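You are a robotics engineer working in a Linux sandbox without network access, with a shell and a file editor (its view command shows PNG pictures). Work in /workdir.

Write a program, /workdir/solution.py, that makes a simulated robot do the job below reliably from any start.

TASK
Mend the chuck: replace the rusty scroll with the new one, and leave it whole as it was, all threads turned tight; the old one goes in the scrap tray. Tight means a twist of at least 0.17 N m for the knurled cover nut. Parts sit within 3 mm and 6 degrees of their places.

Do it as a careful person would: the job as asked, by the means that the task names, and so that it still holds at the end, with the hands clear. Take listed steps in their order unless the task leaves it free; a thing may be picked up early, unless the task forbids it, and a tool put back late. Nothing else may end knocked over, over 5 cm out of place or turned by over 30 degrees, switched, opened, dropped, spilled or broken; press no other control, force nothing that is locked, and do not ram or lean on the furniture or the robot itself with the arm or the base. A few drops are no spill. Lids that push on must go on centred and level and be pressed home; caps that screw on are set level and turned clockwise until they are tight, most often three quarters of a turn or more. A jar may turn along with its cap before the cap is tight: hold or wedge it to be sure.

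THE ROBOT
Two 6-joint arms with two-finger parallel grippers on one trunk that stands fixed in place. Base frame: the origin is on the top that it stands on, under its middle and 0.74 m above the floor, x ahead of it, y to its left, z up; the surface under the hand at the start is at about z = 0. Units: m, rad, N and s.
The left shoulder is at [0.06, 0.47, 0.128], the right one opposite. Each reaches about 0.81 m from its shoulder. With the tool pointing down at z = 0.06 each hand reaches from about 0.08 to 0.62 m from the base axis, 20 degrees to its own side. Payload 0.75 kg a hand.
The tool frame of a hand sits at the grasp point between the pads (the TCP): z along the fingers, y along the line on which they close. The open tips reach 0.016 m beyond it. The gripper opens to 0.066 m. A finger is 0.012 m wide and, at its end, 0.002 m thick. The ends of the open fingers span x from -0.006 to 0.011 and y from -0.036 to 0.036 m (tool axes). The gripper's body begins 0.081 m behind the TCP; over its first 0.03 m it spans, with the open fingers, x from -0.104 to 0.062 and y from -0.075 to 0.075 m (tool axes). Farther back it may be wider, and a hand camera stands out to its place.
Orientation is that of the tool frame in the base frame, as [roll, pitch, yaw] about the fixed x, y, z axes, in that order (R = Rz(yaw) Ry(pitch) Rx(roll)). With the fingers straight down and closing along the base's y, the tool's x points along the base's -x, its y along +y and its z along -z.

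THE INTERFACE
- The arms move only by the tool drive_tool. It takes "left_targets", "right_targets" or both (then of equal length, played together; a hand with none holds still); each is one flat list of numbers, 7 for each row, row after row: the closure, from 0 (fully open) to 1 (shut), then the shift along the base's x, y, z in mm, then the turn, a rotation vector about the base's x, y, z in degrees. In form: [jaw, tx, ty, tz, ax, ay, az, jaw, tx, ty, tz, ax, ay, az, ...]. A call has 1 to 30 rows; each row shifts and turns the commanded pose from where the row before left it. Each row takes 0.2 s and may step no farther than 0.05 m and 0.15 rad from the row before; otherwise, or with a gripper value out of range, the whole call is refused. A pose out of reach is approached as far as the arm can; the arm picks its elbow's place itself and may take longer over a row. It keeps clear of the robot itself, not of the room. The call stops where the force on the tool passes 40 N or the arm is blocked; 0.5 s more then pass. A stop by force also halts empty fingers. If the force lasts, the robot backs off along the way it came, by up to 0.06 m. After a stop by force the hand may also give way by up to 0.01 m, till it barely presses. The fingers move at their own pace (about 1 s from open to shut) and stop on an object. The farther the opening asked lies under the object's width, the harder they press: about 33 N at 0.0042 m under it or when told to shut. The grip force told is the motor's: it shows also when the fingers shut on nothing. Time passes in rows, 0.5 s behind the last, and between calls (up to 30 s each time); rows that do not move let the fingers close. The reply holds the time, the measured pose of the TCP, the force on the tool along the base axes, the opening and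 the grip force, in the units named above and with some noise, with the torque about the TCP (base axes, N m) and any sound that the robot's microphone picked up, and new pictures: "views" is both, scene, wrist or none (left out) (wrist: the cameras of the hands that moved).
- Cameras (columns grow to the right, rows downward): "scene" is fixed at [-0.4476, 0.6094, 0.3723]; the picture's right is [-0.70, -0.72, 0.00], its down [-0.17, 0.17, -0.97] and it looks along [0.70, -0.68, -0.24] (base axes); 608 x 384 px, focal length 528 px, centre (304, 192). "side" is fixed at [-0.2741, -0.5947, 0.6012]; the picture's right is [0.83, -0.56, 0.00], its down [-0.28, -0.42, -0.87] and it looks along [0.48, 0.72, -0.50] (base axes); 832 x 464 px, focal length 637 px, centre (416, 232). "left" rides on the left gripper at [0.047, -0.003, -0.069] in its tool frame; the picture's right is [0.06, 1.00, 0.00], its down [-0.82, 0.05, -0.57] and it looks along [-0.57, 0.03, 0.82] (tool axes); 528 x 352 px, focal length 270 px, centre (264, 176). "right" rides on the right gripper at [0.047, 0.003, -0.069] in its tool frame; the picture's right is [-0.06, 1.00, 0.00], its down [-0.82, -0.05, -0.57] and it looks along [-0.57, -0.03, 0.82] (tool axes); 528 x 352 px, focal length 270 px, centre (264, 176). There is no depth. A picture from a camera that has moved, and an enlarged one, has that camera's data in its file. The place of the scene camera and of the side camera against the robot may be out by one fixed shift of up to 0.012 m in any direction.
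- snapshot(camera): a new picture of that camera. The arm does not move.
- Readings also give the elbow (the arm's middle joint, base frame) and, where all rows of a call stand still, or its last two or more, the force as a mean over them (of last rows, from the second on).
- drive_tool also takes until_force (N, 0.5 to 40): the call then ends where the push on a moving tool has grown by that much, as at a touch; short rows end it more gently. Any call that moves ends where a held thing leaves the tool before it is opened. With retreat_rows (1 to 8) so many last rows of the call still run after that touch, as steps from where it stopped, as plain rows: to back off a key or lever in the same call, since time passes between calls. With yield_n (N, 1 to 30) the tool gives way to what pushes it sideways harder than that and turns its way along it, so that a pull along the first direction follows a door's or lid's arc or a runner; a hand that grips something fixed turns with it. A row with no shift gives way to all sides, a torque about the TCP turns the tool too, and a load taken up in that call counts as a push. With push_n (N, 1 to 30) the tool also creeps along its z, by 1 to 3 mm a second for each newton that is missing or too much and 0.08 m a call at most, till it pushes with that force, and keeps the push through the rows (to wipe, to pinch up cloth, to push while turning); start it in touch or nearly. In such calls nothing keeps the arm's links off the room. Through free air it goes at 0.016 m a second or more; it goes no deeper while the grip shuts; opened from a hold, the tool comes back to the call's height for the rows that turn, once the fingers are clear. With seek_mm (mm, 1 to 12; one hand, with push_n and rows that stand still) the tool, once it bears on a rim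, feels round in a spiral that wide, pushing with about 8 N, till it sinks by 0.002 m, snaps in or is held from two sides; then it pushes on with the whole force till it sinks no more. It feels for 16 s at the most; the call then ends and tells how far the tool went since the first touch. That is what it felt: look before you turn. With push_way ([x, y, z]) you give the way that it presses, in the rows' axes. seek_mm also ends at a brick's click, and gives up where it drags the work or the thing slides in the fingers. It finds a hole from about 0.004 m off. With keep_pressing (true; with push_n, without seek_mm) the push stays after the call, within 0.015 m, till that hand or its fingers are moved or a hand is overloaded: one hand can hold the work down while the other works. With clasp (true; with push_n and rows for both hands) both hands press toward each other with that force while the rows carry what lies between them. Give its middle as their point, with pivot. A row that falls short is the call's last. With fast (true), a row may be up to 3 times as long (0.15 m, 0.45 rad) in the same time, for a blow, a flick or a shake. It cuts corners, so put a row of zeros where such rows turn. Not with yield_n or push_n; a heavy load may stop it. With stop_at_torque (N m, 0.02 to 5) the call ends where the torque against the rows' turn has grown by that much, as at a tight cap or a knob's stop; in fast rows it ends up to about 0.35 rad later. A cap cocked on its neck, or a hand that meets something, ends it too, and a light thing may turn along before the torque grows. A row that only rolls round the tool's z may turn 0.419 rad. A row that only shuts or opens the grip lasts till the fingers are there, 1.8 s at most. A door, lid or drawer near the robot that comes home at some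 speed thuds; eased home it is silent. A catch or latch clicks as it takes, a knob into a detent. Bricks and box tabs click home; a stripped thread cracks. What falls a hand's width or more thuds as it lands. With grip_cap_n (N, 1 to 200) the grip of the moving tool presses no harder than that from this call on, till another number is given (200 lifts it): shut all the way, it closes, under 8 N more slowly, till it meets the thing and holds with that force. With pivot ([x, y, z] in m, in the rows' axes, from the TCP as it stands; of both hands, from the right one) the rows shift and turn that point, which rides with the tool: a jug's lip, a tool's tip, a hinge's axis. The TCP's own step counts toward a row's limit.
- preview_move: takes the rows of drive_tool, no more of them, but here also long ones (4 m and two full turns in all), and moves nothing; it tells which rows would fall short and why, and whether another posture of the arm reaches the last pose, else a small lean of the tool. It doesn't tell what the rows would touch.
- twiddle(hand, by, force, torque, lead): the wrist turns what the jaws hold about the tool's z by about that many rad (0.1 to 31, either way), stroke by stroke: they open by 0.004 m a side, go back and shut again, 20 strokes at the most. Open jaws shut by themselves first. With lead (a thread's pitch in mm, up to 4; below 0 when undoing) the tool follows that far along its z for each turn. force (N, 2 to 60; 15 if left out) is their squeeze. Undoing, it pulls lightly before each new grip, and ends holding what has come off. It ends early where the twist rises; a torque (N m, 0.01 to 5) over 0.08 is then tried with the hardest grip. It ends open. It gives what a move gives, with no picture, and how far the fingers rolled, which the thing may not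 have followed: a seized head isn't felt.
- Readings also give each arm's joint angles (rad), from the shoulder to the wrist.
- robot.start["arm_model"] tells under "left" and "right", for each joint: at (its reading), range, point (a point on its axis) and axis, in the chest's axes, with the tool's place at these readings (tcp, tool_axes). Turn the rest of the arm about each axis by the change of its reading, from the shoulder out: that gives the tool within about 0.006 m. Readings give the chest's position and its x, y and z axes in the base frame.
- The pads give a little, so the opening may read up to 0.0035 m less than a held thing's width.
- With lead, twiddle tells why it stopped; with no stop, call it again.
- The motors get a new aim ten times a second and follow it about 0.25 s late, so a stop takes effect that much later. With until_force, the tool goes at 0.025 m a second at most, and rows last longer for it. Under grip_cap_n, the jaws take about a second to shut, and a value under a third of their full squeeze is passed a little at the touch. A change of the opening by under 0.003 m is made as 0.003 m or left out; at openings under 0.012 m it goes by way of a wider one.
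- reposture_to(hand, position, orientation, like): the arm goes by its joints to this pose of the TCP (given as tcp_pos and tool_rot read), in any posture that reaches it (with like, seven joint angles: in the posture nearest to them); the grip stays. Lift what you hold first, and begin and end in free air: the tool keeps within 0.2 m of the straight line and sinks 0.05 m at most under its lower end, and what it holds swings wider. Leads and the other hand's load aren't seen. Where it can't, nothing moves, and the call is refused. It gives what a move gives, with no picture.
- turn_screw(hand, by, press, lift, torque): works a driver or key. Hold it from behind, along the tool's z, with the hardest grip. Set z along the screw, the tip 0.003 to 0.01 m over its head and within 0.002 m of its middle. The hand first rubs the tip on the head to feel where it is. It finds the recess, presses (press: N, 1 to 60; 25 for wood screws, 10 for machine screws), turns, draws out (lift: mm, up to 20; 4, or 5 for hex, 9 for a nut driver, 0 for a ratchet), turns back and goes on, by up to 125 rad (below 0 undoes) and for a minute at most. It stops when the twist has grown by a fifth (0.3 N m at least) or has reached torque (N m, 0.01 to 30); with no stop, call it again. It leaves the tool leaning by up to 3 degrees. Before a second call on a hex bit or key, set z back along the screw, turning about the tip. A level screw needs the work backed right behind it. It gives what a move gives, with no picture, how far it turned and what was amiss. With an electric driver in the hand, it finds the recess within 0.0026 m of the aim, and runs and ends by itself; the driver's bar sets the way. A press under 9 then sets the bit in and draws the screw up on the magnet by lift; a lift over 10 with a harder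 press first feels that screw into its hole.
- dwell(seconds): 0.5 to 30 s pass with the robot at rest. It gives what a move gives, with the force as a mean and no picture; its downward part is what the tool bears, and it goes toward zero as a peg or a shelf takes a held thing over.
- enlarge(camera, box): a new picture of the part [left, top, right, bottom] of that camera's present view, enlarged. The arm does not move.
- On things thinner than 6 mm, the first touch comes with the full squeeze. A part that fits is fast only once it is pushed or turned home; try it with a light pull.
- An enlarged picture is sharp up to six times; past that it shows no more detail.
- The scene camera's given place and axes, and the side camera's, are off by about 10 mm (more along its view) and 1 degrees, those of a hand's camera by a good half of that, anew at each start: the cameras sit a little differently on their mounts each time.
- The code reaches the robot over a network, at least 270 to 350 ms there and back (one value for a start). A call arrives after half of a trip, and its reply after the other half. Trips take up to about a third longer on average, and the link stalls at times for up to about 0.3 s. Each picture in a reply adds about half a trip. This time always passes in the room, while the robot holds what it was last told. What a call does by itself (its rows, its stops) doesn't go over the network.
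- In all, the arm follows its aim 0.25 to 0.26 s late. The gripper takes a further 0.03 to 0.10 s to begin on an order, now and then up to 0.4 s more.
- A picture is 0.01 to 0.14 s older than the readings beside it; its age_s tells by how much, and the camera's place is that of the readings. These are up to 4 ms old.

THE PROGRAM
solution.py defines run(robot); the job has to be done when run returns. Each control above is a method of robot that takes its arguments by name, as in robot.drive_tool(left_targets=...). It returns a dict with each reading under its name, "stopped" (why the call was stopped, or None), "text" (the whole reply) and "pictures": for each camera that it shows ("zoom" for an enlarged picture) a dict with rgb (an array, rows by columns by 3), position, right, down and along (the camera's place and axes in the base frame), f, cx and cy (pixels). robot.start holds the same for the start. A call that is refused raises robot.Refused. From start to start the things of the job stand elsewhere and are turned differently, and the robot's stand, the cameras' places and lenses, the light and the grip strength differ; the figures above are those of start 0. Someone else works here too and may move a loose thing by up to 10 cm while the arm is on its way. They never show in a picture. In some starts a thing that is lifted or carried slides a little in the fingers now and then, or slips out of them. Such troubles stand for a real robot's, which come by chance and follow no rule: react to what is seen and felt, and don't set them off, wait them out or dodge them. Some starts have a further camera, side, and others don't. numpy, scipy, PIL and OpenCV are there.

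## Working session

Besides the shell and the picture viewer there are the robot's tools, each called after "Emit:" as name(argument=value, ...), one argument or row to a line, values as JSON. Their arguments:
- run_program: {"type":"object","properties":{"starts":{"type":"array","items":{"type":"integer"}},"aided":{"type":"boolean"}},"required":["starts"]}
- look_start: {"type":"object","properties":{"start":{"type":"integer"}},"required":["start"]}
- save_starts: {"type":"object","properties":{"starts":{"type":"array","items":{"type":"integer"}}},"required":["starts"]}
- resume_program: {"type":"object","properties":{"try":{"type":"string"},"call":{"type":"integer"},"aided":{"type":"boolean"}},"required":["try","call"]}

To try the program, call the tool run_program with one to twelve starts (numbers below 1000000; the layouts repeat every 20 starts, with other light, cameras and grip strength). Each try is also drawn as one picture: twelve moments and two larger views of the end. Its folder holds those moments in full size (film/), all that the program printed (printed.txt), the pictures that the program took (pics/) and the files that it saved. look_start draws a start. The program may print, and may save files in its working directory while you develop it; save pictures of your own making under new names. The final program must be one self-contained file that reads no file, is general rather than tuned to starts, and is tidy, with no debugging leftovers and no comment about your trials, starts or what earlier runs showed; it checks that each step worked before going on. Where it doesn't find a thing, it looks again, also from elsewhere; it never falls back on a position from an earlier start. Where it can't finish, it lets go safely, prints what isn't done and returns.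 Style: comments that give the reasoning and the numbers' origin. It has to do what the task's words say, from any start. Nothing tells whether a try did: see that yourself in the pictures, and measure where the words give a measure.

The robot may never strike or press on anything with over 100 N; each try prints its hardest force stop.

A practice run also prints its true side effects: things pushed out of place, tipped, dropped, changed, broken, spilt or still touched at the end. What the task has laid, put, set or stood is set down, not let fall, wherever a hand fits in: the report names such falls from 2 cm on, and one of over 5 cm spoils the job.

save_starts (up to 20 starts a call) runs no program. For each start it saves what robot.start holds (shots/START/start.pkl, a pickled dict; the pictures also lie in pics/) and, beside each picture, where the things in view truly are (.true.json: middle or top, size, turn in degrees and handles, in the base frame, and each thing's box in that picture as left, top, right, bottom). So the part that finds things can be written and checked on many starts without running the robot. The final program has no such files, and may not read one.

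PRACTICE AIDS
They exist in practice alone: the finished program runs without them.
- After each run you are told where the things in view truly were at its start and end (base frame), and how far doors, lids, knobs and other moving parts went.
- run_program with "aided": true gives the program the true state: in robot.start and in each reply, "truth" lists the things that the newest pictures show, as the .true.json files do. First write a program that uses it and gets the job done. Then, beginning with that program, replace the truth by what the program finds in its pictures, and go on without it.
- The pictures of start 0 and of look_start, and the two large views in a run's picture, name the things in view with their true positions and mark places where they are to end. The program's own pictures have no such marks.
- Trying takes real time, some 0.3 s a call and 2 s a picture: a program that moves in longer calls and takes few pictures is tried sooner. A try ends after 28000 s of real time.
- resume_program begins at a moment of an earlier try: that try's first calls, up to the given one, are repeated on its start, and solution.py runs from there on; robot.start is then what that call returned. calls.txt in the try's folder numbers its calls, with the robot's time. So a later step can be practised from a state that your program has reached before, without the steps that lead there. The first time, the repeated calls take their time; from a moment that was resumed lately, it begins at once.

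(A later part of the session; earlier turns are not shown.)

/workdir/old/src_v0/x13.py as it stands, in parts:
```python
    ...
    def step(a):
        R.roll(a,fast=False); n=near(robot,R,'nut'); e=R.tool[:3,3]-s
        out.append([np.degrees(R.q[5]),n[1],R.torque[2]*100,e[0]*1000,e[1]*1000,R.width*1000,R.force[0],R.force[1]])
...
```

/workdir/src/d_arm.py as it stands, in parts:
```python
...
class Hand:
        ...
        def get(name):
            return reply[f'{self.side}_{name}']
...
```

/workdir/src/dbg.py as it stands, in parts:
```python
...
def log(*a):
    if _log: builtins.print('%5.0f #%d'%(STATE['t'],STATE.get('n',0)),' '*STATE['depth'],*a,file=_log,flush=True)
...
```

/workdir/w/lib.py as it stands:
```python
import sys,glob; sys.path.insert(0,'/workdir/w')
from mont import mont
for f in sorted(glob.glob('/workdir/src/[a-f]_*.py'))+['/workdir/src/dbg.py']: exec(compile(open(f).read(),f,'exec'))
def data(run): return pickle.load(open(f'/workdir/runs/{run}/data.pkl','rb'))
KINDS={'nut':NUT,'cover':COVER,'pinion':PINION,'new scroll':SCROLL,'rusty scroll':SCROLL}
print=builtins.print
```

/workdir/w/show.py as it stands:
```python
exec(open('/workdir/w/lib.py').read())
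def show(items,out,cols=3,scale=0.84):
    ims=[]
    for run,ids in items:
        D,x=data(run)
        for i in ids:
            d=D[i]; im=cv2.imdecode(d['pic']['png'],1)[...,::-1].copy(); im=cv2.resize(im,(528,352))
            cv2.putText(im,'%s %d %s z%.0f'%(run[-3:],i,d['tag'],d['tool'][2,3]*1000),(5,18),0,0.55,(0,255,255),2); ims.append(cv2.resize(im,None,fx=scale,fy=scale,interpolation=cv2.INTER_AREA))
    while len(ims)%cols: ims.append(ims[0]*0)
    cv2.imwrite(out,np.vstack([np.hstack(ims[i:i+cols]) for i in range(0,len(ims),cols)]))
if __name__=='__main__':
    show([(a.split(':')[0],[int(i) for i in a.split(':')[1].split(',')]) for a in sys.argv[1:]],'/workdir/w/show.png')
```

Emit:
run_program(
  starts=[400,406,415,409,410,411,413,414,416,418,419,432],
  aided=true,
)

```text
start 400: the program ran to its end; ended at 1313 s after 812 calls; force stops 0; side effects: sc scrap was pushed out of place; sc worn was dropped, not set down; picture: runs/044_start400/film.png
truly, at the start (base frame, m): new scroll middle [0.262, -0.244, 0.016], turned 164.0 degrees; green back cover middle [0.17, 0.0, 0.1], turned -90.0 degrees; bevel pinion middle [0.226, 0.0, 0.077], turned 89.0 degrees; bevel pinion middle [0.142, 0.049, 0.077], turned -150.0 degrees; bevel pinion middle [0.142, -0.049, 0.077], turned 151.0 degrees; knurled cover nut middle [0.198, -0.048, 0.1], turned -90.0 degrees; knurled cover nut middle [0.198, 0.048, 0.1], turned -90.0 degrees; knurled cover nut middle [0.114, 0.0, 0.1], turned -90.0 degrees; scrap top [0.2, 0.28, 0.004], turned -90.0 degrees; leaflet middle [0.44, -0.061, 0.133], turned -91.0 degrees; scrap tray middle [0.2, 0.28, 0.016], turned -90.0 degrees
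truly, at the end (base frame, m): 
The first nut slipped out of the fingers; looking for it.
The rusty scroll slipped out of the fingers; looking for it.
GIVEUP in 9 put the rusty scroll in the scrap tray : the rusty scroll would not go to its place

start 406: the program ran to its end; ended at 2406 s after 1415 calls; force stops 0; side effects: none; picture: runs/044_start406/film.png
truly, at the start (base frame, m): new scroll middle [0.197, -0.258, 0.016], turned -77.0 degrees; green back cover middle [0.17, -0.05, 0.1], turned -90.0 degrees; bevel pinion middle [0.226, -0.05, 0.077], turned 89.0 degrees; bevel pinion middle [0.142, -0.001, 0.077], turned -150.0 degrees; bevel pinion middle [0.142, -0.099, 0.077], turned 151.0 degrees; knurled cover nut middle [0.198, -0.098, 0.1], turned -90.0 degrees; knurled cover nut middle [0.198, -0.002, 0.1], turned -90.0 degrees; knurled cover nut middle [0.115, -0.05, 0.1], turned -90.0 degrees; scrap top [0.2, 0.23, 0.004], turned -90.0 degrees; leaflet middle [0.457, -0.157, 0.133], turned -109.0 degrees; scrap tray middle [0.2, 0.23, 0.016], turned -90.0 degrees
truly, at the end (base frame, m): new scroll middle [0.17, -0.05, 0.071], turned -54.0 degrees; green back cover middle [0.171, -0.05, 0.1], turned -90.0 degrees; bevel pinion middle [0.227, -0.049, 0.077], turned 90.0 degrees; bevel pinion middle [0.142, 0.0, 0.077], turned -150.0 degrees; bevel pinion middle [0.142, -0.099, 0.077], turned 150.0 degrees; knurled cover nut middle [0.198, -0.098, 0.1], turned 20.0 degrees; knurled cover nut middle [0.198, -0.002, 0.1], turned -103.0 degrees; knurled cover nut middle [0.115, -0.05, 0.1], turned 112.0 degrees; rusty scroll middle [0.208, 0.232, 0.02], turned -73.0 degrees; scrap top [0.2, 0.23, 0.004], turned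 -90.0 degrees; scrap tray middle [0.2, 0.23, 0.016], turned -90.0 degrees; box of nitrile gloves middle [0.53, 0.43, 0.033], turned -85.0 degrees; leaflet middle [0.459, -0.157, 0.133], turned -108.0 degrees; lid middle [0.551, -0.61, 0.153], turned -91.0 degrees; penetrating oil can middle [0.551, -0.61, 0.081], turned -91.0 degrees
The first nut slipped out of the fingers; looking for it.
The new scroll slipped out of the fingers; looking for it.
The new scroll slipped out of the fingers; looking for it.
The first nut slipped out of the fingers; looking for it.
The third nut slipped out of the fingers; looking for it.
DONE 2752s real, 143 cpu

start 415: the program ran to its end; ended at 2218 s after 1316 calls; force stops 0; side effects: none; picture: runs/044_start415/film.png
truly, at the start (base frame, m): new scroll middle [0.244, -0.27, 0.016], turned 144.0 degrees; green back cover middle [0.17, -0.1, 0.1], turned -90.0 degrees; bevel pinion middle [0.226, -0.1, 0.077], turned 89.0 degrees; bevel pinion middle [0.142, -0.051, 0.077], turned -150.0 degrees; bevel pinion middle [0.142, -0.149, 0.077], turned 151.0 degrees; knurled cover nut middle [0.198, -0.148, 0.1], turned -90.0 degrees; knurled cover nut middle [0.198, -0.052, 0.1], turned -90.0 degrees; knurled cover nut middle [0.115, -0.1, 0.1], turned -90.0 degrees; scrap top [0.2, 0.18, 0.004], turned -90.0 degrees; leaflet middle [0.434, -0.15, 0.133], turned -89.0 degrees; box of nitrile gloves middle [0.53, 0.38, 0.033], turned -85.0 degrees; scrap tray middle [0.2, 0.18, 0.016], turned -90.0 degrees
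truly, at the end (base frame, m): new scroll middle [0.17, -0.1, 0.071], turned 10.0 degrees; green back cover middle [0.17, -0.099, 0.1], turned -90.0 degrees; bevel pinion middle [0.227, -0.1, 0.077], turned -90.0 degrees; bevel pinion middle [0.142, -0.05, 0.077], turned -150.0 degrees; bevel pinion middle [0.142, -0.149, 0.077], turned 150.0 degrees; knurled cover nut middle [0.198, -0.148, 0.1], turned 117.0 degrees; knurled cover nut middle [0.198, -0.052, 0.1], turned 135.0 degrees; knurled cover nut middle [0.115, -0.1, 0.1], turned -151.0 degrees; rusty scroll middle [0.205, 0.179, 0.02], turned -77.0 degrees; scrap top [0.201, 0.179, 0.004], turned -90.0 degrees; box of nitrile gloves middle [0.53, 0.38, 0.033], turned -85.0 degrees; scrap tray middle [0.201, 0.179, 0.016], turned -90.0 degrees; leaflet middle [0.434, -0.15, 0.133], turned -89.0 degrees; lid middle [0.55, -0.66, 0.153], turned -90.0 degrees
The second nut slipped out of the fingers; looking for it.
The rusty scroll slipped out of the fingers; looking for it.
The first nut slipped out of the fingers; looking for it.
The first nut slipped out of the fingers; looking for it.
DONE 2482s real, 65 cpu

start 409: the program ran to its end; ended at 2099 s after 1308 calls; force stops 0; side effects: none; picture: runs/044_start409/film.png
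truly, at the start (base frame, m): new scroll middle [0.18, -0.218, 0.016], turned -102.0 degrees; green back cover middle [0.17, 0.0, 0.1], turned -90.0 degrees; bevel pinion middle [0.226, 0.0, 0.077], turned 89.0 degrees; bevel pinion middle [0.142, 0.049, 0.077], turned -150.0 degrees; bevel pinion middle [0.142, -0.049, 0.077], turned 151.0 degrees; knurled cover nut middle [0.198, -0.048, 0.1], turned -90.0 degrees; knurled cover nut middle [0.198, 0.048, 0.1], turned -90.0 degrees; knurled cover nut middle [0.114, 0.0, 0.1], turned -90.0 degrees; scrap top [0.2, 0.28, 0.004], turned -90.0 degrees; leaflet middle [0.447, 0.054, 0.133], turned -79.0 degrees; scrap tray middle [0.2, 0.28, 0.016], turned -90.0 degrees; box of nitrile gloves middle [0.53, 0.48, 0.033], turned -85.0 degrees
truly, at the end (base frame, m): new scroll middle [0.17, 0.0, 0.071], turned -52.0 degrees; green back cover middle [0.17, 0.0, 0.1], turned -90.0 degrees; bevel pinion middle [0.227, 0.0, 0.077], turned 90.0 degrees; bevel pinion middle [0.142, 0.049, 0.077], turned -150.0 degrees; bevel pinion middle [0.142, -0.049, 0.077], turned 150.0 degrees; knurled cover nut middle [0.198, -0.048, 0.1], turned 137.0 degrees; knurled cover nut middle [0.198, 0.048, 0.1], turned -22.0 degrees; knurled cover nut middle [0.114, 0.0, 0.1], turned -105.0 degrees; rusty scroll middle [0.203, 0.281, 0.02], turned -64.0 degrees; scrap top [0.2, 0.279, 0.004], turned -90.0 degrees; scrap tray middle [0.2, 0.279, 0.016], turned -90.0 degrees; lid middle [0.55, -0.56, 0.153], turned -90.0 degrees; box of nitrile gloves middle [0.53, 0.48, 0.033], turned -85.0 degrees; penetrating oil can middle [0.55, -0.56, 0.081], turned -90.0 degrees; leaflet middle [0.447, 0.054, 0.133], turned -79.0 degrees
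The first nut slipped out of the fingers; looking for it.
The first nut slipped out of the fingers; looking for it.
The new scroll slipped out of the fingers; looking for it.
The new scroll slipped out of the fingers; looking for it.
DONE 2287s real, 52 cpu

start 410: the program ran to its end; ended at 2557 s after 1530 calls; force stops 0; side effects: none; picture: runs/044_start410/film.png
truly, at the start (base frame, m): new scroll middle [0.214, -0.189, 0.016], turned 118.0 degrees; green back cover middle [0.17, 0.0, 0.1], turned -90.0 degrees; bevel pinion middle [0.226, 0.0, 0.077], turned 89.0 degrees; bevel pinion middle [0.142, 0.049, 0.077], turned -150.0 degrees; bevel pinion middle [0.142, -0.049, 0.077], turned 151.0 degrees; knurled cover nut middle [0.198, -0.048, 0.1], turned -90.0 degrees; knurled cover nut middle [0.198, 0.048, 0.1], turned -90.0 degrees; knurled cover nut middle [0.114, 0.0, 0.1], turned -90.0 degrees; scrap top [0.2, 0.28, 0.004], turned -90.0 degrees; leaflet middle [0.472, 0.085, 0.133], turned -102.0 degrees; scrap tray middle [0.2, 0.28, 0.016], turned -90.0 degrees; box of nitrile gloves middle [0.53, 0.48, 0.033], turned -85.0 degrees
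truly, at the end (base frame, m): new scroll middle [0.17, 0.0, 0.071], turned 153.0 degrees; green back cover middle [0.17, -0.001, 0.1], turned -90.0 degrees; bevel pinion middle [0.227, 0.0, 0.077], turned -90.0 degrees; bevel pinion middle [0.142, 0.05, 0.077], turned 30.0 degrees; bevel pinion middle [0.142, -0.048, 0.077], turned -30.0 degrees; knurled cover nut middle [0.198, -0.048, 0.1], turned 108.0 degrees; knurled cover nut middle [0.198, 0.048, 0.1], turned -118.0 degrees; knurled cover nut middle [0.114, 0.0, 0.1], turned -108.0 degrees; rusty scroll middle [0.206, 0.283, 0.02], turned -64.0 degrees; scrap top [0.2, 0.28, 0.004], turned -90.0 degrees; scrap tray middle [0.2, 0.28, 0.016], turned -90.0 degrees; lid middle [0.55, -0.56, 0.153], turned -90.0 degrees; box of nitrile gloves middle [0.53, 0.48, 0.033], turned -85.0 degrees; penetrating oil can middle [0.55, -0.56, 0.081], turned -90.0 degrees; leaflet middle [0.472, 0.085, 0.133], turned -102.0 degrees
The second pinion slipped out of the fingers; looking for it.
The first pinion slipped out of the fingers; looking for it.
DONE 2819s real, 90 cpu

start 411: the program ran to its end; ended at 2333 s after 1446 calls; force stops 0; side effects: none; picture: runs/044_start411/film.png
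truly, at the start (base frame, m): new scroll middle [0.098, -0.245, 0.016], turned -179.0 degrees; green back cover middle [0.17, 0.0, 0.1], turned -90.0 degrees; bevel pinion middle [0.226, 0.0, 0.077], turned 89.0 degrees; bevel pinion middle [0.142, 0.049, 0.077], turned -150.0 degrees; bevel pinion middle [0.142, -0.049, 0.077], turned 151.0 degrees; knurled cover nut middle [0.198, -0.048, 0.1], turned -90.0 degrees; knurled cover nut middle [0.198, 0.048, 0.1], turned -90.0 degrees; knurled cover nut middle [0.114, 0.0, 0.1], turned -90.0 degrees; scrap top [0.2, 0.28, 0.004], turned -90.0 degrees; leaflet middle [0.431, -0.059, 0.133], turned -73.0 degrees; scrap tray middle [0.2, 0.28, 0.016], turned -90.0 degrees
truly, at the end (base frame, m): new scroll middle [0.17, 0.0, 0.071], turned -83.0 degrees; green back cover middle [0.17, -0.001, 0.1], turned -90.0 degrees; bevel pinion middle [0.227, 0.0, 0.077], turned 91.0 degrees; bevel pinion middle [0.142, 0.049, 0.077], turned -151.0 degrees; bevel pinion middle [0.142, -0.049, 0.077], turned 150.0 degrees; knurled cover nut middle [0.198, -0.048, 0.1], turned 160.0 degrees; knurled cover nut middle [0.198, 0.048, 0.1], turned 15.0 degrees; knurled cover nut middle [0.114, 0.0, 0.1], turned 121.0 degrees; rusty scroll middle [0.208, 0.286, 0.02], turned -63.0 degrees; scrap top [0.2, 0.28, 0.004], turned -90.0 degrees; scrap tray middle [0.2, 0.28, 0.016], turned -90.0 degrees; lid middle [0.55, -0.56, 0.153], turned -90.0 degrees; box of nitrile gloves middle [0.53, 0.48, 0.033], turned -85.0 degrees; penetrating oil can middle [0.55, -0.56, 0.081], turned -90.0 degrees; leaflet middle [0.433, -0.05, 0.133], turned -73.0 degrees
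The first nut slipped out of the fingers; looking for it.
The first nut slipped out of the fingers; looking for it.
The third pinion slipped out of the fingers; looking for it.
The first pinion slipped out of the fingers; looking for it.
The third pinion slipped out of the fingers; looking for it.
DONE 2497s real, 85 cpu

start 413: the program ran to its end; ended at 2283 s after 1407 calls; force stops 0; side effects: none; picture: runs/044_start413/film.png
truly, at the start (base frame, m): new scroll middle [0.116, -0.3, 0.016], turned 123.0 degrees; green back cover middle [0.17, 0.0, 0.1], turned -90.0 degrees; bevel pinion middle [0.226, 0.0, 0.077], turned 89.0 degrees; bevel pinion middle [0.142, 0.049, 0.077], turned -150.0 degrees; bevel pinion middle [0.142, -0.049, 0.077], turned 151.0 degrees; knurled cover nut middle [0.198, -0.048, 0.1], turned -90.0 degrees; knurled cover nut middle [0.198, 0.048, 0.1], turned -90.0 degrees; knurled cover nut middle [0.114, 0.0, 0.1], turned -90.0 degrees; scrap top [0.2, 0.28, 0.004], turned -90.0 degrees; leaflet middle [0.473, -0.019, 0.133], turned -98.0 degrees; scrap tray middle [0.2, 0.28, 0.016], turned -90.0 degrees
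truly, at the end (base frame, m): new scroll middle [0.17, 0.0, 0.071], turned 113.0 degrees; green back cover middle [0.17, 0.0, 0.1], turned -90.0 degrees; bevel pinion middle [0.226, 0.0, 0.077], turned -90.0 degrees; bevel pinion middle [0.142, 0.049, 0.077], turned -150.0 degrees; bevel pinion middle [0.142, -0.049, 0.077], turned 150.0 degrees; knurled cover nut middle [0.198, -0.048, 0.1], turned 138.0 degrees; knurled cover nut middle [0.198, 0.048, 0.1], turned 152.0 degrees; knurled cover nut middle [0.114, 0.0, 0.1], turned -138.0 degrees; rusty scroll middle [0.21, 0.282, 0.02], turned -70.0 degrees; scrap top [0.2, 0.28, 0.004], turned -90.0 degrees; scrap tray middle [0.2, 0.28, 0.016], turned -90.0 degrees; box of nitrile gloves middle [0.53, 0.48, 0.033], turned -85.0 degrees; lid middle [0.55, -0.56, 0.153], turned -90.0 degrees; penetrating oil can middle [0.55, -0.56, 0.081], turned -90.0 degrees
The first nut slipped out of the fingers; looking for it.
The second nut slipped out of the fingers; looking for it.
The second nut slipped out of the fingers; looking for it.
The new scroll slipped out of the fingers; looking for it.
The new scroll slipped out of the fingers; looking for it.
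The first pinion slipped out of the fingers; looking for it.
DONE 2419s real, 51 cpu

start 414: the program ran to its end; ended at 2282 s after 1297 calls; force stops 0; side effects: sc nut0 on the floor; picture: runs/044_start414/film.png
truly, at the start (base frame, m): new scroll middle [0.091, -0.283, 0.016], turned -45.0 degrees; green back cover middle [0.17, 0.0, 0.1], turned -90.0 degrees; bevel pinion middle [0.226, 0.0, 0.077], turned 89.0 degrees; bevel pinion middle [0.142, 0.049, 0.077], turned -150.0 degrees; bevel pinion middle [0.142, -0.049, 0.077], turned 151.0 degrees; knurled cover nut middle [0.198, -0.048, 0.1], turned -90.0 degrees; knurled cover nut middle [0.198, 0.048, 0.1], turned -90.0 degrees; knurled cover nut middle [0.114, 0.0, 0.1], turned -90.0 degrees; scrap top [0.2, 0.28, 0.004], turned -90.0 degrees; leaflet middle [0.418, -0.1, 0.133], turned -82.0 degrees; scrap tray middle [0.2, 0.28, 0.016], turned -90.0 degrees
truly, at the end (base frame, m): new scroll middle [0.17, 0.0, 0.071], turned 51.0 degrees; green back cover middle [0.17, 0.0, 0.1], turned -90.0 degrees; bevel pinion middle [0.227, 0.0, 0.077], turned 90.0 degrees; bevel pinion middle [0.142, 0.05, 0.077], turned -150.0 degrees; bevel pinion middle [0.142, -0.049, 0.077], turned 150.0 degrees; knurled cover nut middle [0.412, -0.632, -0.732], turned -59.0 degrees; knurled cover nut middle [0.198, 0.048, 0.1], turned -94.0 degrees; knurled cover nut middle [0.114, 0.0, 0.1], turned 152.0 degrees; rusty scroll middle [0.209, 0.283, 0.02], turned -69.0 degrees; scrap top [0.2, 0.28, 0.004], turned -90.0 degrees; scrap tray middle [0.2, 0.28, 0.016], turned -90.0 degrees; lid middle [0.55, -0.56, 0.153], turned -90.0 degrees; box of nitrile gloves middle [0.53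, 0.48, 0.033], turned -85.0 degrees; leaflet middle [0.418, -0.1, 0.133], turned -82.0 degrees; penetrating oil can middle [0.55, -0.56, 0.081], turned -90.0 degrees
The first nut slipped out of the fingers; looking for it.
The first pinion slipped out of the fingers; looking for it.
The first nut slipped out of the fingers; looking for it.
The third nut slipped out of the fingers; looking for it.
GIVEUP in 17 screw on and tighten the third nut : the third nut is not in sight

start 416: the program ran to its end; ended at 2188 s after 1303 calls; force stops 0; side effects: none; picture: runs/044_start416/film.png
truly, at the start (base frame, m): new scroll middle [0.223, -0.261, 0.016], turned -87.0 degrees; green back cover middle [0.17, -0.05, 0.1], turned -90.0 degrees; bevel pinion middle [0.226, -0.05, 0.077], turned 89.0 degrees; bevel pinion middle [0.142, -0.001, 0.077], turned -150.0 degrees; bevel pinion middle [0.142, -0.099, 0.077], turned 151.0 degrees; knurled cover nut middle [0.198, -0.098, 0.1], turned -90.0 degrees; knurled cover nut middle [0.198, -0.002, 0.1], turned -90.0 degrees; knurled cover nut middle [0.114, -0.05, 0.1], turned -90.0 degrees; scrap top [0.2, 0.23, 0.004], turned -90.0 degrees; leaflet middle [0.439, -0.028, 0.133], turned -102.0 degrees; scrap tray middle [0.2, 0.23, 0.016], turned -90.0 degrees; lid middle [0.55, -0.61, 0.153], turned -90.0 degrees; box of nitrile gloves middle [0.53, 0.43, 0.033], turned -85.0 degrees
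truly, at the end (base frame, m): new scroll middle [0.17, -0.05, 0.071], turned -23.0 degrees; green back cover middle [0.17, -0.049, 0.1], turned -90.0 degrees; bevel pinion middle [0.227, -0.049, 0.077], turned 90.0 degrees; bevel pinion middle [0.142, -0.002, 0.077], turned 29.0 degrees; bevel pinion middle [0.143, -0.098, 0.077], turned -30.0 degrees; knurled cover nut middle [0.198, -0.098, 0.1], turned 68.0 degrees; knurled cover nut middle [0.198, -0.002, 0.1], turned 13.0 degrees; knurled cover nut middle [0.114, -0.05, 0.1], turned -87.0 degrees; rusty scroll middle [0.207, 0.23, 0.02], turned -73.0 degrees; scrap top [0.2, 0.23, 0.004], turned -90.0 degrees; scrap tray middle [0.2, 0.23, 0.016], turned -90.0 degrees; box of nitrile gloves middle [0.53, 0.43, 0.033], turned -85.0 degrees; lid middle [0.55, -0.61, 0.153], turned -90.0 degrees; penetrating oil can middle [0.55, -0.61, 0.081], turned -90.0 degrees; leaflet middle [0.439, -0.028, 0.133], turned -102.0 degrees
The first nut slipped out of the fingers; looking for it.
The third nut slipped out of the fingers; looking for it.
The second pinion slipped out of the fingers; looking for it.
The rusty scroll slipped out of the fingers; looking for it.
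DONE 2372s real, 68 cpu

start 418: the program ran to its end; ended at 2137 s after 1361 calls; force stops 0; side effects: none; picture: runs/044_start418/film.png
truly, at the start (base frame, m): new scroll middle [0.181, -0.22, 0.016], turned -99.0 degrees; green back cover middle [0.17, 0.0, 0.1], turned -90.0 degrees; bevel pinion middle [0.226, 0.0, 0.077], turned 89.0 degrees; bevel pinion middle [0.142, 0.049, 0.077], turned -150.0 degrees; bevel pinion middle [0.142, -0.049, 0.077], turned 151.0 degrees; knurled cover nut middle [0.198, -0.048, 0.1], turned -90.0 degrees; knurled cover nut middle [0.198, 0.048, 0.1], turned -90.0 degrees; knurled cover nut middle [0.114, 0.0, 0.1], turned -90.0 degrees; scrap top [0.2, 0.28, 0.004], turned -90.0 degrees; leaflet middle [0.421, 0.057, 0.133], turned -85.0 degrees; scrap tray middle [0.2, 0.28, 0.016], turned -90.0 degrees; box of nitrile gloves middle [0.53, 0.48, 0.033], turned -85.0 degrees
truly, at the end (base frame, m): new scroll middle [0.17, 0.0, 0.071], turned -44.0 degrees; green back cover middle [0.169, 0.0, 0.1], turned -90.0 degrees; bevel pinion middle [0.227, 0.0, 0.077], turned -90.0 degrees; bevel pinion middle [0.142, -0.049, 0.077], turned -30.0 degrees; bevel pinion middle [0.142, 0.05, 0.077], turned 30.0 degrees; knurled cover nut middle [0.198, -0.048, 0.1], turned 155.0 degrees; knurled cover nut middle [0.198, 0.048, 0.1], turned -121.0 degrees; knurled cover nut middle [0.114, 0.0, 0.1], turned 132.0 degrees; rusty scroll middle [0.199, 0.284, 0.02], turned -68.0 degrees; scrap top [0.2, 0.28, 0.004], turned -90.0 degrees; scrap tray middle [0.2, 0.28, 0.016], turned -90.0 degrees; lid middle [0.55, -0.56, 0.153], turned -90.0 degrees; box of nitrile gloves middle [0.53, 0.48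, 0.033], turned -85.0 degrees; leaflet middle [0.421, 0.057, 0.133], turned -85.0 degrees; penetrating oil can middle [0.55, -0.56, 0.081], turned -90.0 degrees
The third pinion slipped out of the fingers; looking for it.
The first pinion slipped out of the fingers; looking for it.
The second pinion slipped out of the fingers; looking for it.
The third nut slipped out of the fingers; looking for it.
The third nut slipped out of the fingers; looking for it.
DONE 2305s real, 56 cpu

start 419: the program ran to its end; ended at 2256 s after 1407 calls; force stops 0; side effects: none; picture: runs/044_start419/film.png
truly, at the start (base frame, m): new scroll middle [0.175, -0.273, 0.016], turned -128.0 degrees; green back cover middle [0.17, 0.0, 0.1], turned -90.0 degrees; bevel pinion middle [0.226, 0.0, 0.077], turned 89.0 degrees; bevel pinion middle [0.142, 0.049, 0.077], turned -150.0 degrees; bevel pinion middle [0.142, -0.049, 0.077], turned 151.0 degrees; knurled cover nut middle [0.198, -0.048, 0.1], turned -90.0 degrees; knurled cover nut middle [0.198, 0.048, 0.1], turned -90.0 degrees; knurled cover nut middle [0.114, 0.0, 0.1], turned -90.0 degrees; scrap top [0.2, 0.28, 0.004], turned -90.0 degrees; leaflet middle [0.468, 0.065, 0.133], turned -76.0 degrees; scrap tray middle [0.2, 0.28, 0.016], turned -90.0 degrees
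truly, at the end (base frame, m): new scroll middle [0.17, 0.0, 0.071], turned -93.0 degrees; green back cover middle [0.17, 0.0, 0.1], turned -90.0 degrees; bevel pinion middle [0.227, 0.0, 0.077], turned 91.0 degrees; bevel pinion middle [0.142, 0.049, 0.077], turned 30.0 degrees; bevel pinion middle [0.142, -0.049, 0.077], turned 150.0 degrees; knurled cover nut middle [0.198, -0.048, 0.1], turned 167.0 degrees; knurled cover nut middle [0.198, 0.048, 0.1], turned -96.0 degrees; knurled cover nut middle [0.114, 0.0, 0.1], turned -162.0 degrees; rusty scroll middle [0.207, 0.286, 0.02], turned -63.0 degrees; scrap top [0.2, 0.28, 0.004], turned -90.0 degrees; scrap tray middle [0.2, 0.28, 0.016], turned -90.0 degrees; lid middle [0.55, -0.56, 0.153], turned -90.0 degrees; box of nitrile gloves middle [0.53, 0.48, 0.033], turned -85.0 degrees; penetrating oil can middle [0.55, -0.56, 0.081], turned -90.0 degrees; leaflet middle [0.468, 0.065, 0.133], turned -76.0 degrees
The first nut slipped out of the fingers; looking for it.
The first nut slipped out of the fingers; looking for it.
The second nut slipped out of the fingers; looking for it.
The second nut slipped out of the fingers; looking for it.
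DONE 2434s real, 61 cpu

start 432: the program ran to its end; ended at 2109 s after 1299 calls; force stops 0; side effects: none; picture: runs/044_start432/film.png
truly, at the start (base frame, m): new scroll middle [0.16, -0.34, 0.016], turned 170.0 degrees; green back cover middle [0.12, -0.1, 0.1], turned -90.0 degrees; bevel pinion middle [0.176, -0.1, 0.077], turned 89.0 degrees; bevel pinion middle [0.092, -0.051, 0.077], turned -150.0 degrees; bevel pinion middle [0.092, -0.149, 0.077], turned 151.0 degrees; knurled cover nut middle [0.148, -0.148, 0.1], turned -90.0 degrees; knurled cover nut middle [0.148, -0.052, 0.1], turned -90.0 degrees; knurled cover nut middle [0.065, -0.1, 0.1], turned -90.0 degrees; scrap top [0.15, 0.18, 0.004], turned -90.0 degrees; box of nitrile gloves middle [0.48, 0.38, 0.033], turned -85.0 degrees; lid middle [0.5, -0.66, 0.153], turned -90.0 degrees; penetrating oil can middle [0.5, -0.66, 0.081], turned -90.0 degrees; leaflet middle [0.351, -0.187, 0.133], turned -95.0 degrees
truly, at the end (base frame, m): new scroll middle [0.12, -0.1, 0.071], turned -162.0 degrees; green back cover middle [0.12, -0.1, 0.1], turned -89.0 degrees; bevel pinion middle [0.177, -0.1, 0.077], turned 90.0 degrees; bevel pinion middle [0.092, -0.051, 0.077], turned -150.0 degrees; bevel pinion middle [0.091, -0.149, 0.077], turned 150.0 degrees; knurled cover nut middle [0.148, -0.148, 0.1], turned 108.0 degrees; knurled cover nut middle [0.148, -0.052, 0.1], turned -142.0 degrees; knurled cover nut middle [0.065, -0.1, 0.1], turned -169.0 degrees; rusty scroll middle [0.155, 0.186, 0.02], turned -82.0 degrees; scrap top [0.15, 0.179, 0.004], turned -90.0 degrees; leaflet middle [0.351, -0.187, 0.133], turned -95.0 degrees; box of nitrile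 gloves middle [0.48, 0.38, 0.033], turned -85.0 degrees; scrap tray middle [0.15, 0.179, 0.016], turned -90.0 degrees; lid middle [0.5, -0.66, 0.153], turned -90.0 degrees; penetrating oil can middle [0.5, -0.66, 0.081], turned -90.0 degrees
The second nut slipped out of the fingers; looking for it.
The second pinion slipped out of the fingers; looking for it.
The rusty scroll slipped out of the fingers; looking for it.
DONE 2311s real, 65 cpu
```

```bash
cd /workdir; grep -n "" runs/044_start400/log.txt | sed -n '/== 9/,$p' | cut -c1-170 | head -60; echo; sed -n '/== 17/,$p' runs/044_start414/log.txt | cut -c1-170 | head -30; echo; grep -A12 -E 'INJECT|slipped' runs/044_start411/log.txt | grep -E 'INJECT|slipped|FAIL|STOP|inspect|free' | cut -c1-150
```

```text
83:  945 #575  == 9 put the rusty scroll in the scrap tray cp call 575
84:  964 #584  find_tray [0.188 0.276 0.   ] true [200 280  16] y-90 t0
85:  974 #588    add_sighting left pic40 s0.84/176 was [ 0.2 -0.4 -0.5 -0.  -0.1 -0. ]
86:  993 #606    measure_held pic41 s0.64/127 rel [ 2.2 -0.1 30.2] 0.1 [165.3 -8.3 108.4 y3 t0.2] true [170   0 124] y-90 t0
87:  997 #607    STOP stopped in row 9 (left hand): the held thing left the tool; the commanded pose is now the measured one
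88:  997 #607  The rusty scroll slipped out of the fingers; looking for it.
89: 1006 #612   inspect rusty scroll FAIL pic42 s0.19/162 [175.4 97.2 0.0 y7 t0.0]  d
90: 1066 #638   inspect rusty scroll ok pic50 s0.63/159 [127.3 305.3 22.7 y-2 t4.3] true [145 314  16] y-151 t180 d[-2.5 -1.2 12.8]
91: 1079 #648  pick FAIL w0.0000 g23
92: 1092 #656   inspect rusty scroll ok pic52 s0.78/104 [125.6 307.8 24.6 y1 t13.5] true [145 314  16] y-151 t180 d[-1.7  2.5  1.9]
93: 1105 #665  pick FAIL w0.0000 g26
94: 1112 #670   inspect rusty scroll ok pic53 s0.83/104 [124.9 309.0 25.1 y-0 t13.5] true [144 315  16] y-150 t180 d[-0.7  1.2  0.5]
95: 1123 #678  pick FAIL w0.0000 g22
96: 1130 #683   inspect rusty scroll ok pic54 s0.81/99 [125.3 309.4 25.2 y-0 t13.5] true [144 315  16] y-150 t180 d[0.4 0.4 0. ]
97: 1144 #693  pick FAIL w0.0000 g26
98: 1151 #698   inspect rusty scroll ok pic55 s0.75/101 [124.4 313.1 25.5 y3 t13.7]  d[-0.9  3.7  0.4]
99: 1161 #705  pick FAIL w0.0000 g25
100: 1168 #710   inspect rusty scroll ok pic56 s0.73/98 [123.6 314.0 25.7 y4 t14.4]  d[-0.8  0.9  0.1]
101: 1178 #717  pick FAIL w0.0000 g26
102: 1184 #722   inspect rusty scroll ok pic57 s0.74/98 [123.2 313.8 25.8 y4 t14.7]  d[-0.4 -0.1  0.1]
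103: 1194 #729  pick FAIL w0.0000 g26
104: 1201 #734   inspect rusty scroll ok pic58 s0.74/96 [123.0 314.0 26.0 y4 t14.5]  d[-0.1  0.1  0.2]
105: 1211 #741  pick FAIL w0.0000 g26
106: 1218 #746   inspect rusty scroll ok pic59 s0.80/94 [123.1 314.1 26.1 y4 t14.3]  d[0.  0.2 0.1]
107: 1228 #753  pick FAIL w0.0000 g20
108: 1235 #758   inspect rusty scroll ok pic60 s0.77/95 [122.4 313.5 26.7 y4 t14.4]  d[-0.7 -0.6  0.6]
109: 1247 #767  pick FAIL w0.0000 g26
110: 1254 #772   inspect rusty scroll ok pic61 s0.77/98 [123.1 314.3 26.7 y4 t14.5]  d[0.7 0.8 0. ]
111: 1267 #782  pick FAIL w0.0000 g24
112: 1275 #787   inspect rusty scroll ok pic62 s0.78/98 [122.8 314.3 26.4 y4 t14.8]  d[-0.2 -0.  -0.3]
113: 1286 #796  pick FAIL w0.0000 g25
114: 1293 #801   inspect rusty scroll ok pic63 s0.82/92 [123.0 314.1 26.5 y4 t14.3]  d[ 0.1 -0.1  0.1]
115: 1303 #808  pick FAIL w0.0000 g26
116: 1306 #810  GIVEUP in 9 put the rusty scroll in the scrap tray : the rusty scroll would not go to its place

 1922 #1204  == 17 screw on and tighten the third nut cp call 1204
 1928 #1207   inspect third nut ok pic81 s0.81/104 [223.7 -118.0 -1.7 y-21 t0.1] true [ 242 -131    8] y-4 t0 d[-0.1 -0.1 -1.7]
 1944 #1221    measure_held pic82 s0.70/77 rel [-1.  -0.1 16.6] -1.4 [222.6 -117.9 22.3 y-21 t1.4] true [ 242 -130   30] y-4 t0
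 1944 #1221    INJECT third nut at r60 seat4 fall18
 1954 #1223    HEARD thud
 1956 #1224    HEARD thud, thud, thud
 1957 #1225  The third nut slipped out of the fingers; looking for it.
 1967 #1230   inspect third nut FAIL pic83 s0.40/131 [174.9 -38.7 98.0 y4 t0.0] true [114   0 100] y152 t0 d
 2000 #1237   inspect third nut FAIL pic85 s0.44/158 [186.7 139.0 6.5 y-144 t56.0] true [198  48 100] y-94 t0 d
 2041 #1245   inspect third nut FAIL pic87 s0.36/159 [282.9 94.1 11.7 y174 t88.8] true [198  48 100] y-94 t0 d
 2047 #1248   inspect third nut FAIL pic88 s0.36/134 [287.0 71.5 11.7 y177 t88.9] true [198  48 100] y-94 t0 d
 2059 #1251   inspect third nut FAIL pic89 s0.46/142 [316.8 -100.3 6.5 y102 t56.2] true [198  48 100] y-94 t0 d
 2100 #1259   inspect third nut FAIL pic91 s0.53/32 [109.8 -78.6 11.7 y-23 t89.4] true [114   0 100] y152 t0 d
 2132 #1266   inspect third nut FAIL pic93 s0.32/125 [161.6 177.5 6.5 y-72 t56.1] true [198  48 100] y-94 t0 d
 2143 #1269   inspect third nut FAIL pic94 s0.54/48 [49.8 98.6 6.5 y-50 t56.0] true [114   0 100] y152 t0 d
 2154 #1272   inspect third nut FAIL pic95 s0.37/126 [228.1 61.8 6.5 y94 t56.3] true [198  48 100] y-94 t0 d
 2230 #1288   inspect third nut FAIL pic100 s0.36/165 [14.0 98.3 6.5 y-37 t56.1] true [114   0 100] y152 t0 d
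 2246 #1291   inspect third nut FAIL pic101 s0.39/160 [204.6 56.6 6.5 y94 t55.6] true [198  48 100] y-94 t0 d
 2266 #1295  GIVEUP in 17 screw on and tighten the third nut : the third nut is not in sight

  322 #172   INJECT first nut at r47 seat12 fall41
  329 #175  The first nut slipped out of the fingers; looking for it.
  346 #183   inspect first nut ok pic22 s0.45/129 [202.8 40.7 94.6 y0 t0.2] true [201  37 103] y-1 t41 d[  3.7 -15.4  -3.4]
  366 #200  free_spot [264.0 -112.0 0.0 y-129 t0.2]
  366 #200   INJECT first nut at r43 seat34 fall38
  372 #203  The first nut slipped out of the fingers; looking for it.
  394 #211   inspect first nut ok pic25 s0.88/104 [212.1 40.9 92.5 y-0 t0.3] true [211  33 100] y-6 t0 d[ 1.9 14.5  0.5]
  407 #223  free_spot [264.0 -112.0 0.0 y-128 t0.3]
  591 #331  free_spot [96.0 -128.0 0.0 y-46 t0.0]
  819 #473    INJECT cover at r0 seat0 fall11
  828 #481  free_spot [280.0 -216.0 0.1 y-39 t0.1]
  885 #521  free_spot [32.0 -152.0 9.2 y-150 t3.0]
  994 #590   INJECT third pinion at r366 seat330 fall16
 1004 #593  The third pinion slipped out of the fingers; looking for it.
 1010 #598   inspect third pinion FAIL pic39 s0.30/53 [272.3 -336.5 9.2 y4 t3.0] true [ 199 -299    9] y-141 t93 d
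 1051 #612   inspect third pinion ok pic43 s0.99/91 [237.1 -438.4 9.0 y-30 t3.0] true [ 239 -446    9] y-112 t93 d[ 1.4  0.9 -0.2]
 1065 #624  free_spot [264.0 -416.0 9.2 y-14 t3.0]
 1283 #773   INJECT first pinion at r56 seat2 fall33
 1288 #776  The first pinion slipped out of the fingers; looking for it.
 1354 #829   inspect second pinion ok pic64 s0.92/90 [197.7 -292.2 9.0 y-54 t2.8] true [ 199 -299    9] y-141 t93 d[ 4.8  2.6 -0.2]
 1435 #886   INJECT third pinion at r54 seat10 fall30
 1448 #890  The third pinion slipped out of the fingers; looking for it.
 1466 #905  pick FAIL w0.0000 g26
 1472 #910   inspect third pinion FAIL pic70 s0.40/57 [142.6 -40.1 77.0 y60 t0.0] true [142  49  77] y-151 t90 d
 1531 #930   inspect third pinion ok pic76 s0.82/83 [404.9 -290.0 8.5 y-13 t2.1] true [ 401 -295    9] y76 t93 d[-3.8 -0.3 -0.8]
 1544 #942  free_spot [360.0 -312.0 9.2 y28 t3.0]
 1574 #963   inspect third pinion ok pic80 s0.95/91 [354.8 -307.5 10.0 y28 t2.9] true [ 355 -315    9] y118 t93 d[-8.5  2.8  0.8]
```

```bash
cd /workdir && python3 w/show.py 044_start400:41,42,43,44,45,46,47,50,52; sed -n 86,90p runs/044_start400/log.txt | cut -c1-100; python3 - <<'E'
exec(open('/workdir/w/lib.py').read())
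D,x=data('044_start400')
for i in range(39,53):
    print(i,D[i]['tag'],round(D[i]['t']),(D[i]['tool'][:3,3]*1000).round(),[(t['name'],(np.array(t['centre'])*1000).round().tolist(),t['yaw'],t['tilt']) for t in D[i]['truth'] if t['name'] in('scrap tray','rusty scroll')])
for n in range(600,612):
    c=x['calls'][n]; print(n+1,c[0],len(c[1].get('left_targets',[]))//7,c[2].get('left_tcp_pos'),c[2].get('left_gripper_width'),c[2].get('left_ft_force'),c[2].get('heard'))
E
```

```text
  993 #606    measure_held pic41 s0.64/127 rel [ 2.2 -0.1 30.2] 0.1 [165.3 -8.3 108.4 y3 t0.2] true 
  997 #607    STOP stopped in row 9 (left hand): the held thing left the tool; the commanded pose is
  997 #607  The rusty scroll slipped out of the fingers; looking for it.
 1006 #612   inspect rusty scroll FAIL pic42 s0.19/162 [175.4 97.2 0.0 y7 t0.0]  d
 1066 #638   inspect rusty scroll ok pic50 s0.63/159 [127.3 305.3 22.7 y-2 t4.3] true [145 314  16] 
39 find_tray 964 [118. 273. 304.] [('rusty scroll', [170.0, 0.0, 71.0], -90.0, 0), ('scrap tray', [200.0, 280.0, 16.0], -90.0, 0)]
40 pick 974 [167. -10. 133.] [('rusty scroll', [170.0, 0.0, 71.0], -90.0, 0), ('scrap tray', [200.0, 280.0, 16.0], -90.0, 0)]
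41 measure_held 993 [166. -11. 139.] [('rusty scroll', [170.0, 0.0, 124.0], -90.0, 0), ('scrap tray', [200.0, 280.0, 16.0], -90.0, 0)]
42 inspect 1006 [175.  93.  82.] [('scrap tray', [247.0, 407.0, 16.0], -133.0, 0)]
43 find 1012 [181. 178. 304.] [('scrap tray', [247.0, 407.0, 16.0], -133.0, 0)]
44 find 1019 [106.  60. 300.] [('rusty scroll', [145.0, 314.0, 16.0], -151.0, 180)]
45 find 1030 [240.  52. 300.] [('rusty scroll', [145.0, 314.0, 16.0], -151.0, 180)]
46 find 1037 [172. 199. 301.] [('scrap tray', [247.0, 407.0, 16.0], -133.0, 0)]
47 find 1043 [142. 252. 300.] [('rusty scroll', [145.0, 314.0, 16.0], -151.0, 180), ('scrap tray', [247.0, 407.0, 16.0], -133.0, 0)]
48 inspect 1054 [122. 301. 172.] [('rusty scroll', [145.0, 314.0, 16.0], -151.0, 180), ('scrap tray', [247.0, 407.0, 16.0], -133.0, 0)]
49 inspect 1061 [127. 302. 100.] [('rusty scroll', [145.0, 314.0, 16.0], -151.0, 180), ('scrap tray', [247.0, 407.0, 16.0], -133.0, 0)]
50 inspect 1066 [127. 306. 163.] [('rusty scroll', [145.0, 314.0, 16.0], -151.0, 180), ('scrap tray', [247.0, 407.0, 16.0], -133.0, 0)]
51 inspect 1086 [129. 305. 166.] [('rusty scroll', [145.0, 314.0, 16.0], -151.0, 180), ('scrap tray', [247.0, 407.0, 16.0], -133.0, 0)]
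52 inspect 1092 [125. 310. 180.] [('rusty scroll', [145.0, 314.0, 16.0], -151.0, 180), ('scrap tray', [247.0, 407.0, 16.0], -133.0, 0)]
601 drive_tool 1 [0.1716, -0.0028, 0.1058] 0.0493 [1.5, -4.5, -11.4] None
602 drive_tool 1 [0.1717, -0.0025, 0.1145] 0.0493 [1.9, -4.7, -11.7] None
603 drive_tool 1 [0.1712, -0.002, 0.1234] 0.0493 [-0.4, -0.4, -9.9] None
604 drive_tool 1 [0.1717, -0.0034, 0.1292] 0.0493 [-1.0, -1.0, -10.2] None
605 drive_tool 1 [0.1716, -0.0035, 0.1364] 0.0493 [0.7, -0.4, -10.7] None
606 snapshot 0 None None None None
607 drive_tool 25 [0.1864, 0.1037, 0.1623] 0.0 [-0.3, 1.2, -1.0] None
608 drive_tool 2 [0.1868, 0.1035, 0.1623] 0.0631 [0.2, 3.2, -0.5] None
609 drive_tool 2 [0.1861, 0.1026, 0.1984] 0.0631 [-0.9, 0.1, -4.6] None
610 drive_tool 2 [0.1864, 0.1025, 0.1993] 0.0631 [-0.7, 1.4, -3.8] None
611 drive_tool 17 [0.1846, 0.1021, 0.0797] 0.0631 [-2.5, 6.0, 0.4] None
612 snapshot 0 None None None None
```

View /workdir/w/show.png

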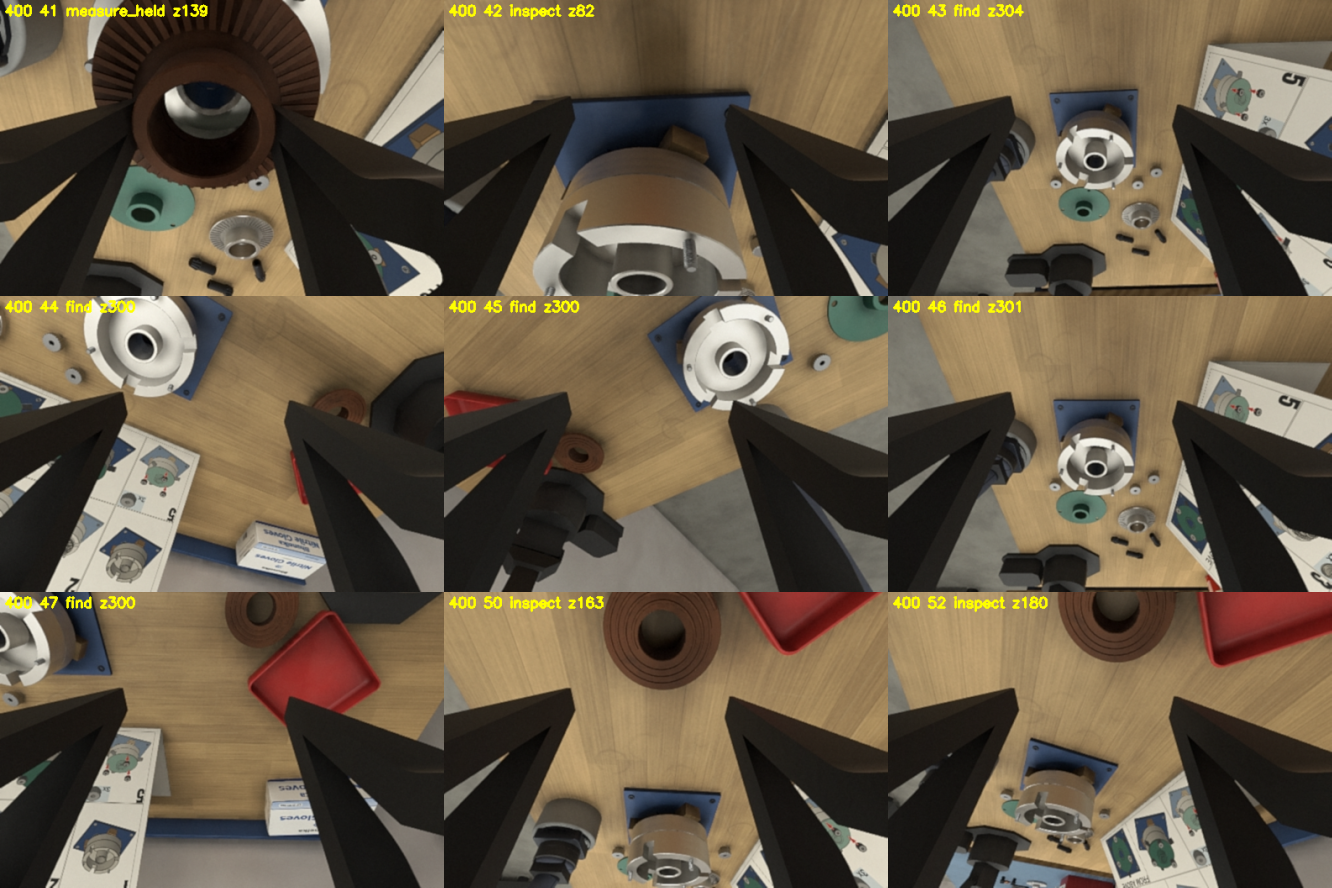

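```bash
cd /workdir && python3 - <<'E'
import glob,re,os
rows=[]; n=0
for d in sorted(glob.glob('runs/0[2-4]*_start*')):
    f=d+'/log.txt'
    if not os.path.exists(f): continue
    L=open(f).read().split('\n'); step=''; inj=-99; held=None; n+=1
    for i,l in enumerate(L):
        if '==' in l: step=l.split('==')[1].split('cp')[0].strip()
        if 'INJECT' in l: inj=i
        if 'measure_held' in l: held=l
        if 'slipped out' in l and i-inj>4:
            nxt=next((m for m in L[i:i+25] if 'inspect' in m and ' ok ' in m),'')
            t=re.search(r'true.*? t(\d+)',nxt); p=re.search(r'\[([-\d. ]+) y',nxt); h=re.search(r'\] [-\d.]+ \[([-\d. ]+) y',held or '')
            print(d[5:],step[:32].ljust(32),'dt',int(l.split()[0])-int(held.split()[0]) if held else '', 'from',h and h.group(1),'to',p and p.group(1),'t',t and t.group(1))
print(n)
E
```

```text
027_start1 12 fit pinion 2                  dt 26 from 222.3 6.4 76.3 to 91.4 -212.5 8.7 t 93
027_start1 12 fit pinion 2                  dt 42 from 222.3 6.4 76.3 to 91.1 -212.7 8.8 t 93
027_start1 13 fit pinion 3                  dt 24 from 139.8 53.4 77.5 to 288.9 -275.2 8.0 t 93
029_start0 3 take off nut 2                 dt 170 from 272.4 -109.0 32.8 to None t None
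029_start14 6 take out pinion 1              dt 32 from 240.5 -237.2 39.3 to 96.1 -283.8 0.6 t 0
031_start2 3 nut                            dt 14 from 99.6 4.5 123.4 to 89.9 -93.8 3.9 t 10
031_start2 16 nut                           dt 6 from 87.3 -143.1 21.9 to None t None
031_start7 9 put the rusty scroll in the tr dt 72 from 282.3 -406.2 42.1 to None t None
033_start7 9 put the rusty scroll in the tr dt  from None to 139.8 -198.1 -0.9 t 0
034_start7 9 put the rusty scroll in the tr dt  from None to 153.6 6.1 87.6 t 1
035_start2 16 nut                           dt  from None to 92.2 -111.5 7.4 t 56
036_start22 14 cover                         dt 4 from 265.0 -331.7 23.5 to 265.2 -329.3 1.1 t 0
036_start33 15 nut                           dt 8 from 177.7 57.4 94.9 to 178.7 58.5 96.8 t 0
036_start33 16 nut                           dt 195 from 177.8 58.0 127.0 to 88.0 -137.0 1.6 t 0
038_start62 15 nut                           dt 45 from 153.9 5.6 117.6 to 230.9 -126.6 -0.0 t 0
038_start62 16 nut                           dt 5 from 37.8 -222.5 21.9 to 59.5 -166.8 12.0 t 90
038_start64 10 new scroll                    dt 4 from 237.6 -188.9 21.5 to 233.8 -183.7 -0.7 t 0
038_start64 17 nut                           dt 178 from 120.7 -46.7 99.2 to 151.6 -199.2 -0.5 t 0
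039_start112 9 put the rusty scroll in the tr dt 66 from -23.3 -278.2 38.5 to 103.7 -98.9 55.7 t 0
039_start112 17 nut                           dt 4 from 109.4 -255.0 22.0 to 108.3 -232.7 2.2 t 0
039_start75 17 nut                           dt 200 from 103.3 -100.7 121.1 to 141.8 -256.7 -2.2 t 0
039_start76 17 nut                           dt 4 from 152.4 -209.2 21.5 to 160.3 -189.2 -1.6 t 0
039_start86 10 new scroll                    dt 4 from 186.3 -253.1 22.3 to 177.2 -199.2 -0.1 t 0
042_start304 17 screw on and tighten the seco dt 5 from 46.3 -144.4 24.0 to 63.3 -134.9 2.0 t 0
042_start311 5 take off the third nut         dt 6 from 202.4 -41.1 125.1 to 309.5 23.5 12.7 t 90
042_start312 3 take off the first nut         dt 13 from 129.9 -48.5 123.5 to 162.4 -241.6 -0.2 t 0
042_start312 11 fit the new scroll            dt 46 from 137.1 226.7 56.5 to 151.8 -336.5 0.6 t 0
042_start312 16 screw on and tighten the firs dt 4 from 159.4 -239.6 24.4 to 155.2 -196.0 11.5 t 90
043_start400 14 fit the cover                 dt 3 from 128.3 -238.5 22.9 to 128.6 -239.3 1.0 t 0
043_start406 2 take off the first nut         dt  from None to 177.8 1.3 98.2 t 0
044_start400 9 put the rusty scroll in the sc dt 4 from 165.3 -8.3 108.4 to 127.3 305.3 22.7 t 180
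044_start406 10 fit the new scroll            dt 3 from 185.8 -255.3 21.6 to 179.4 -226.3 -0.5 t 0
142
```

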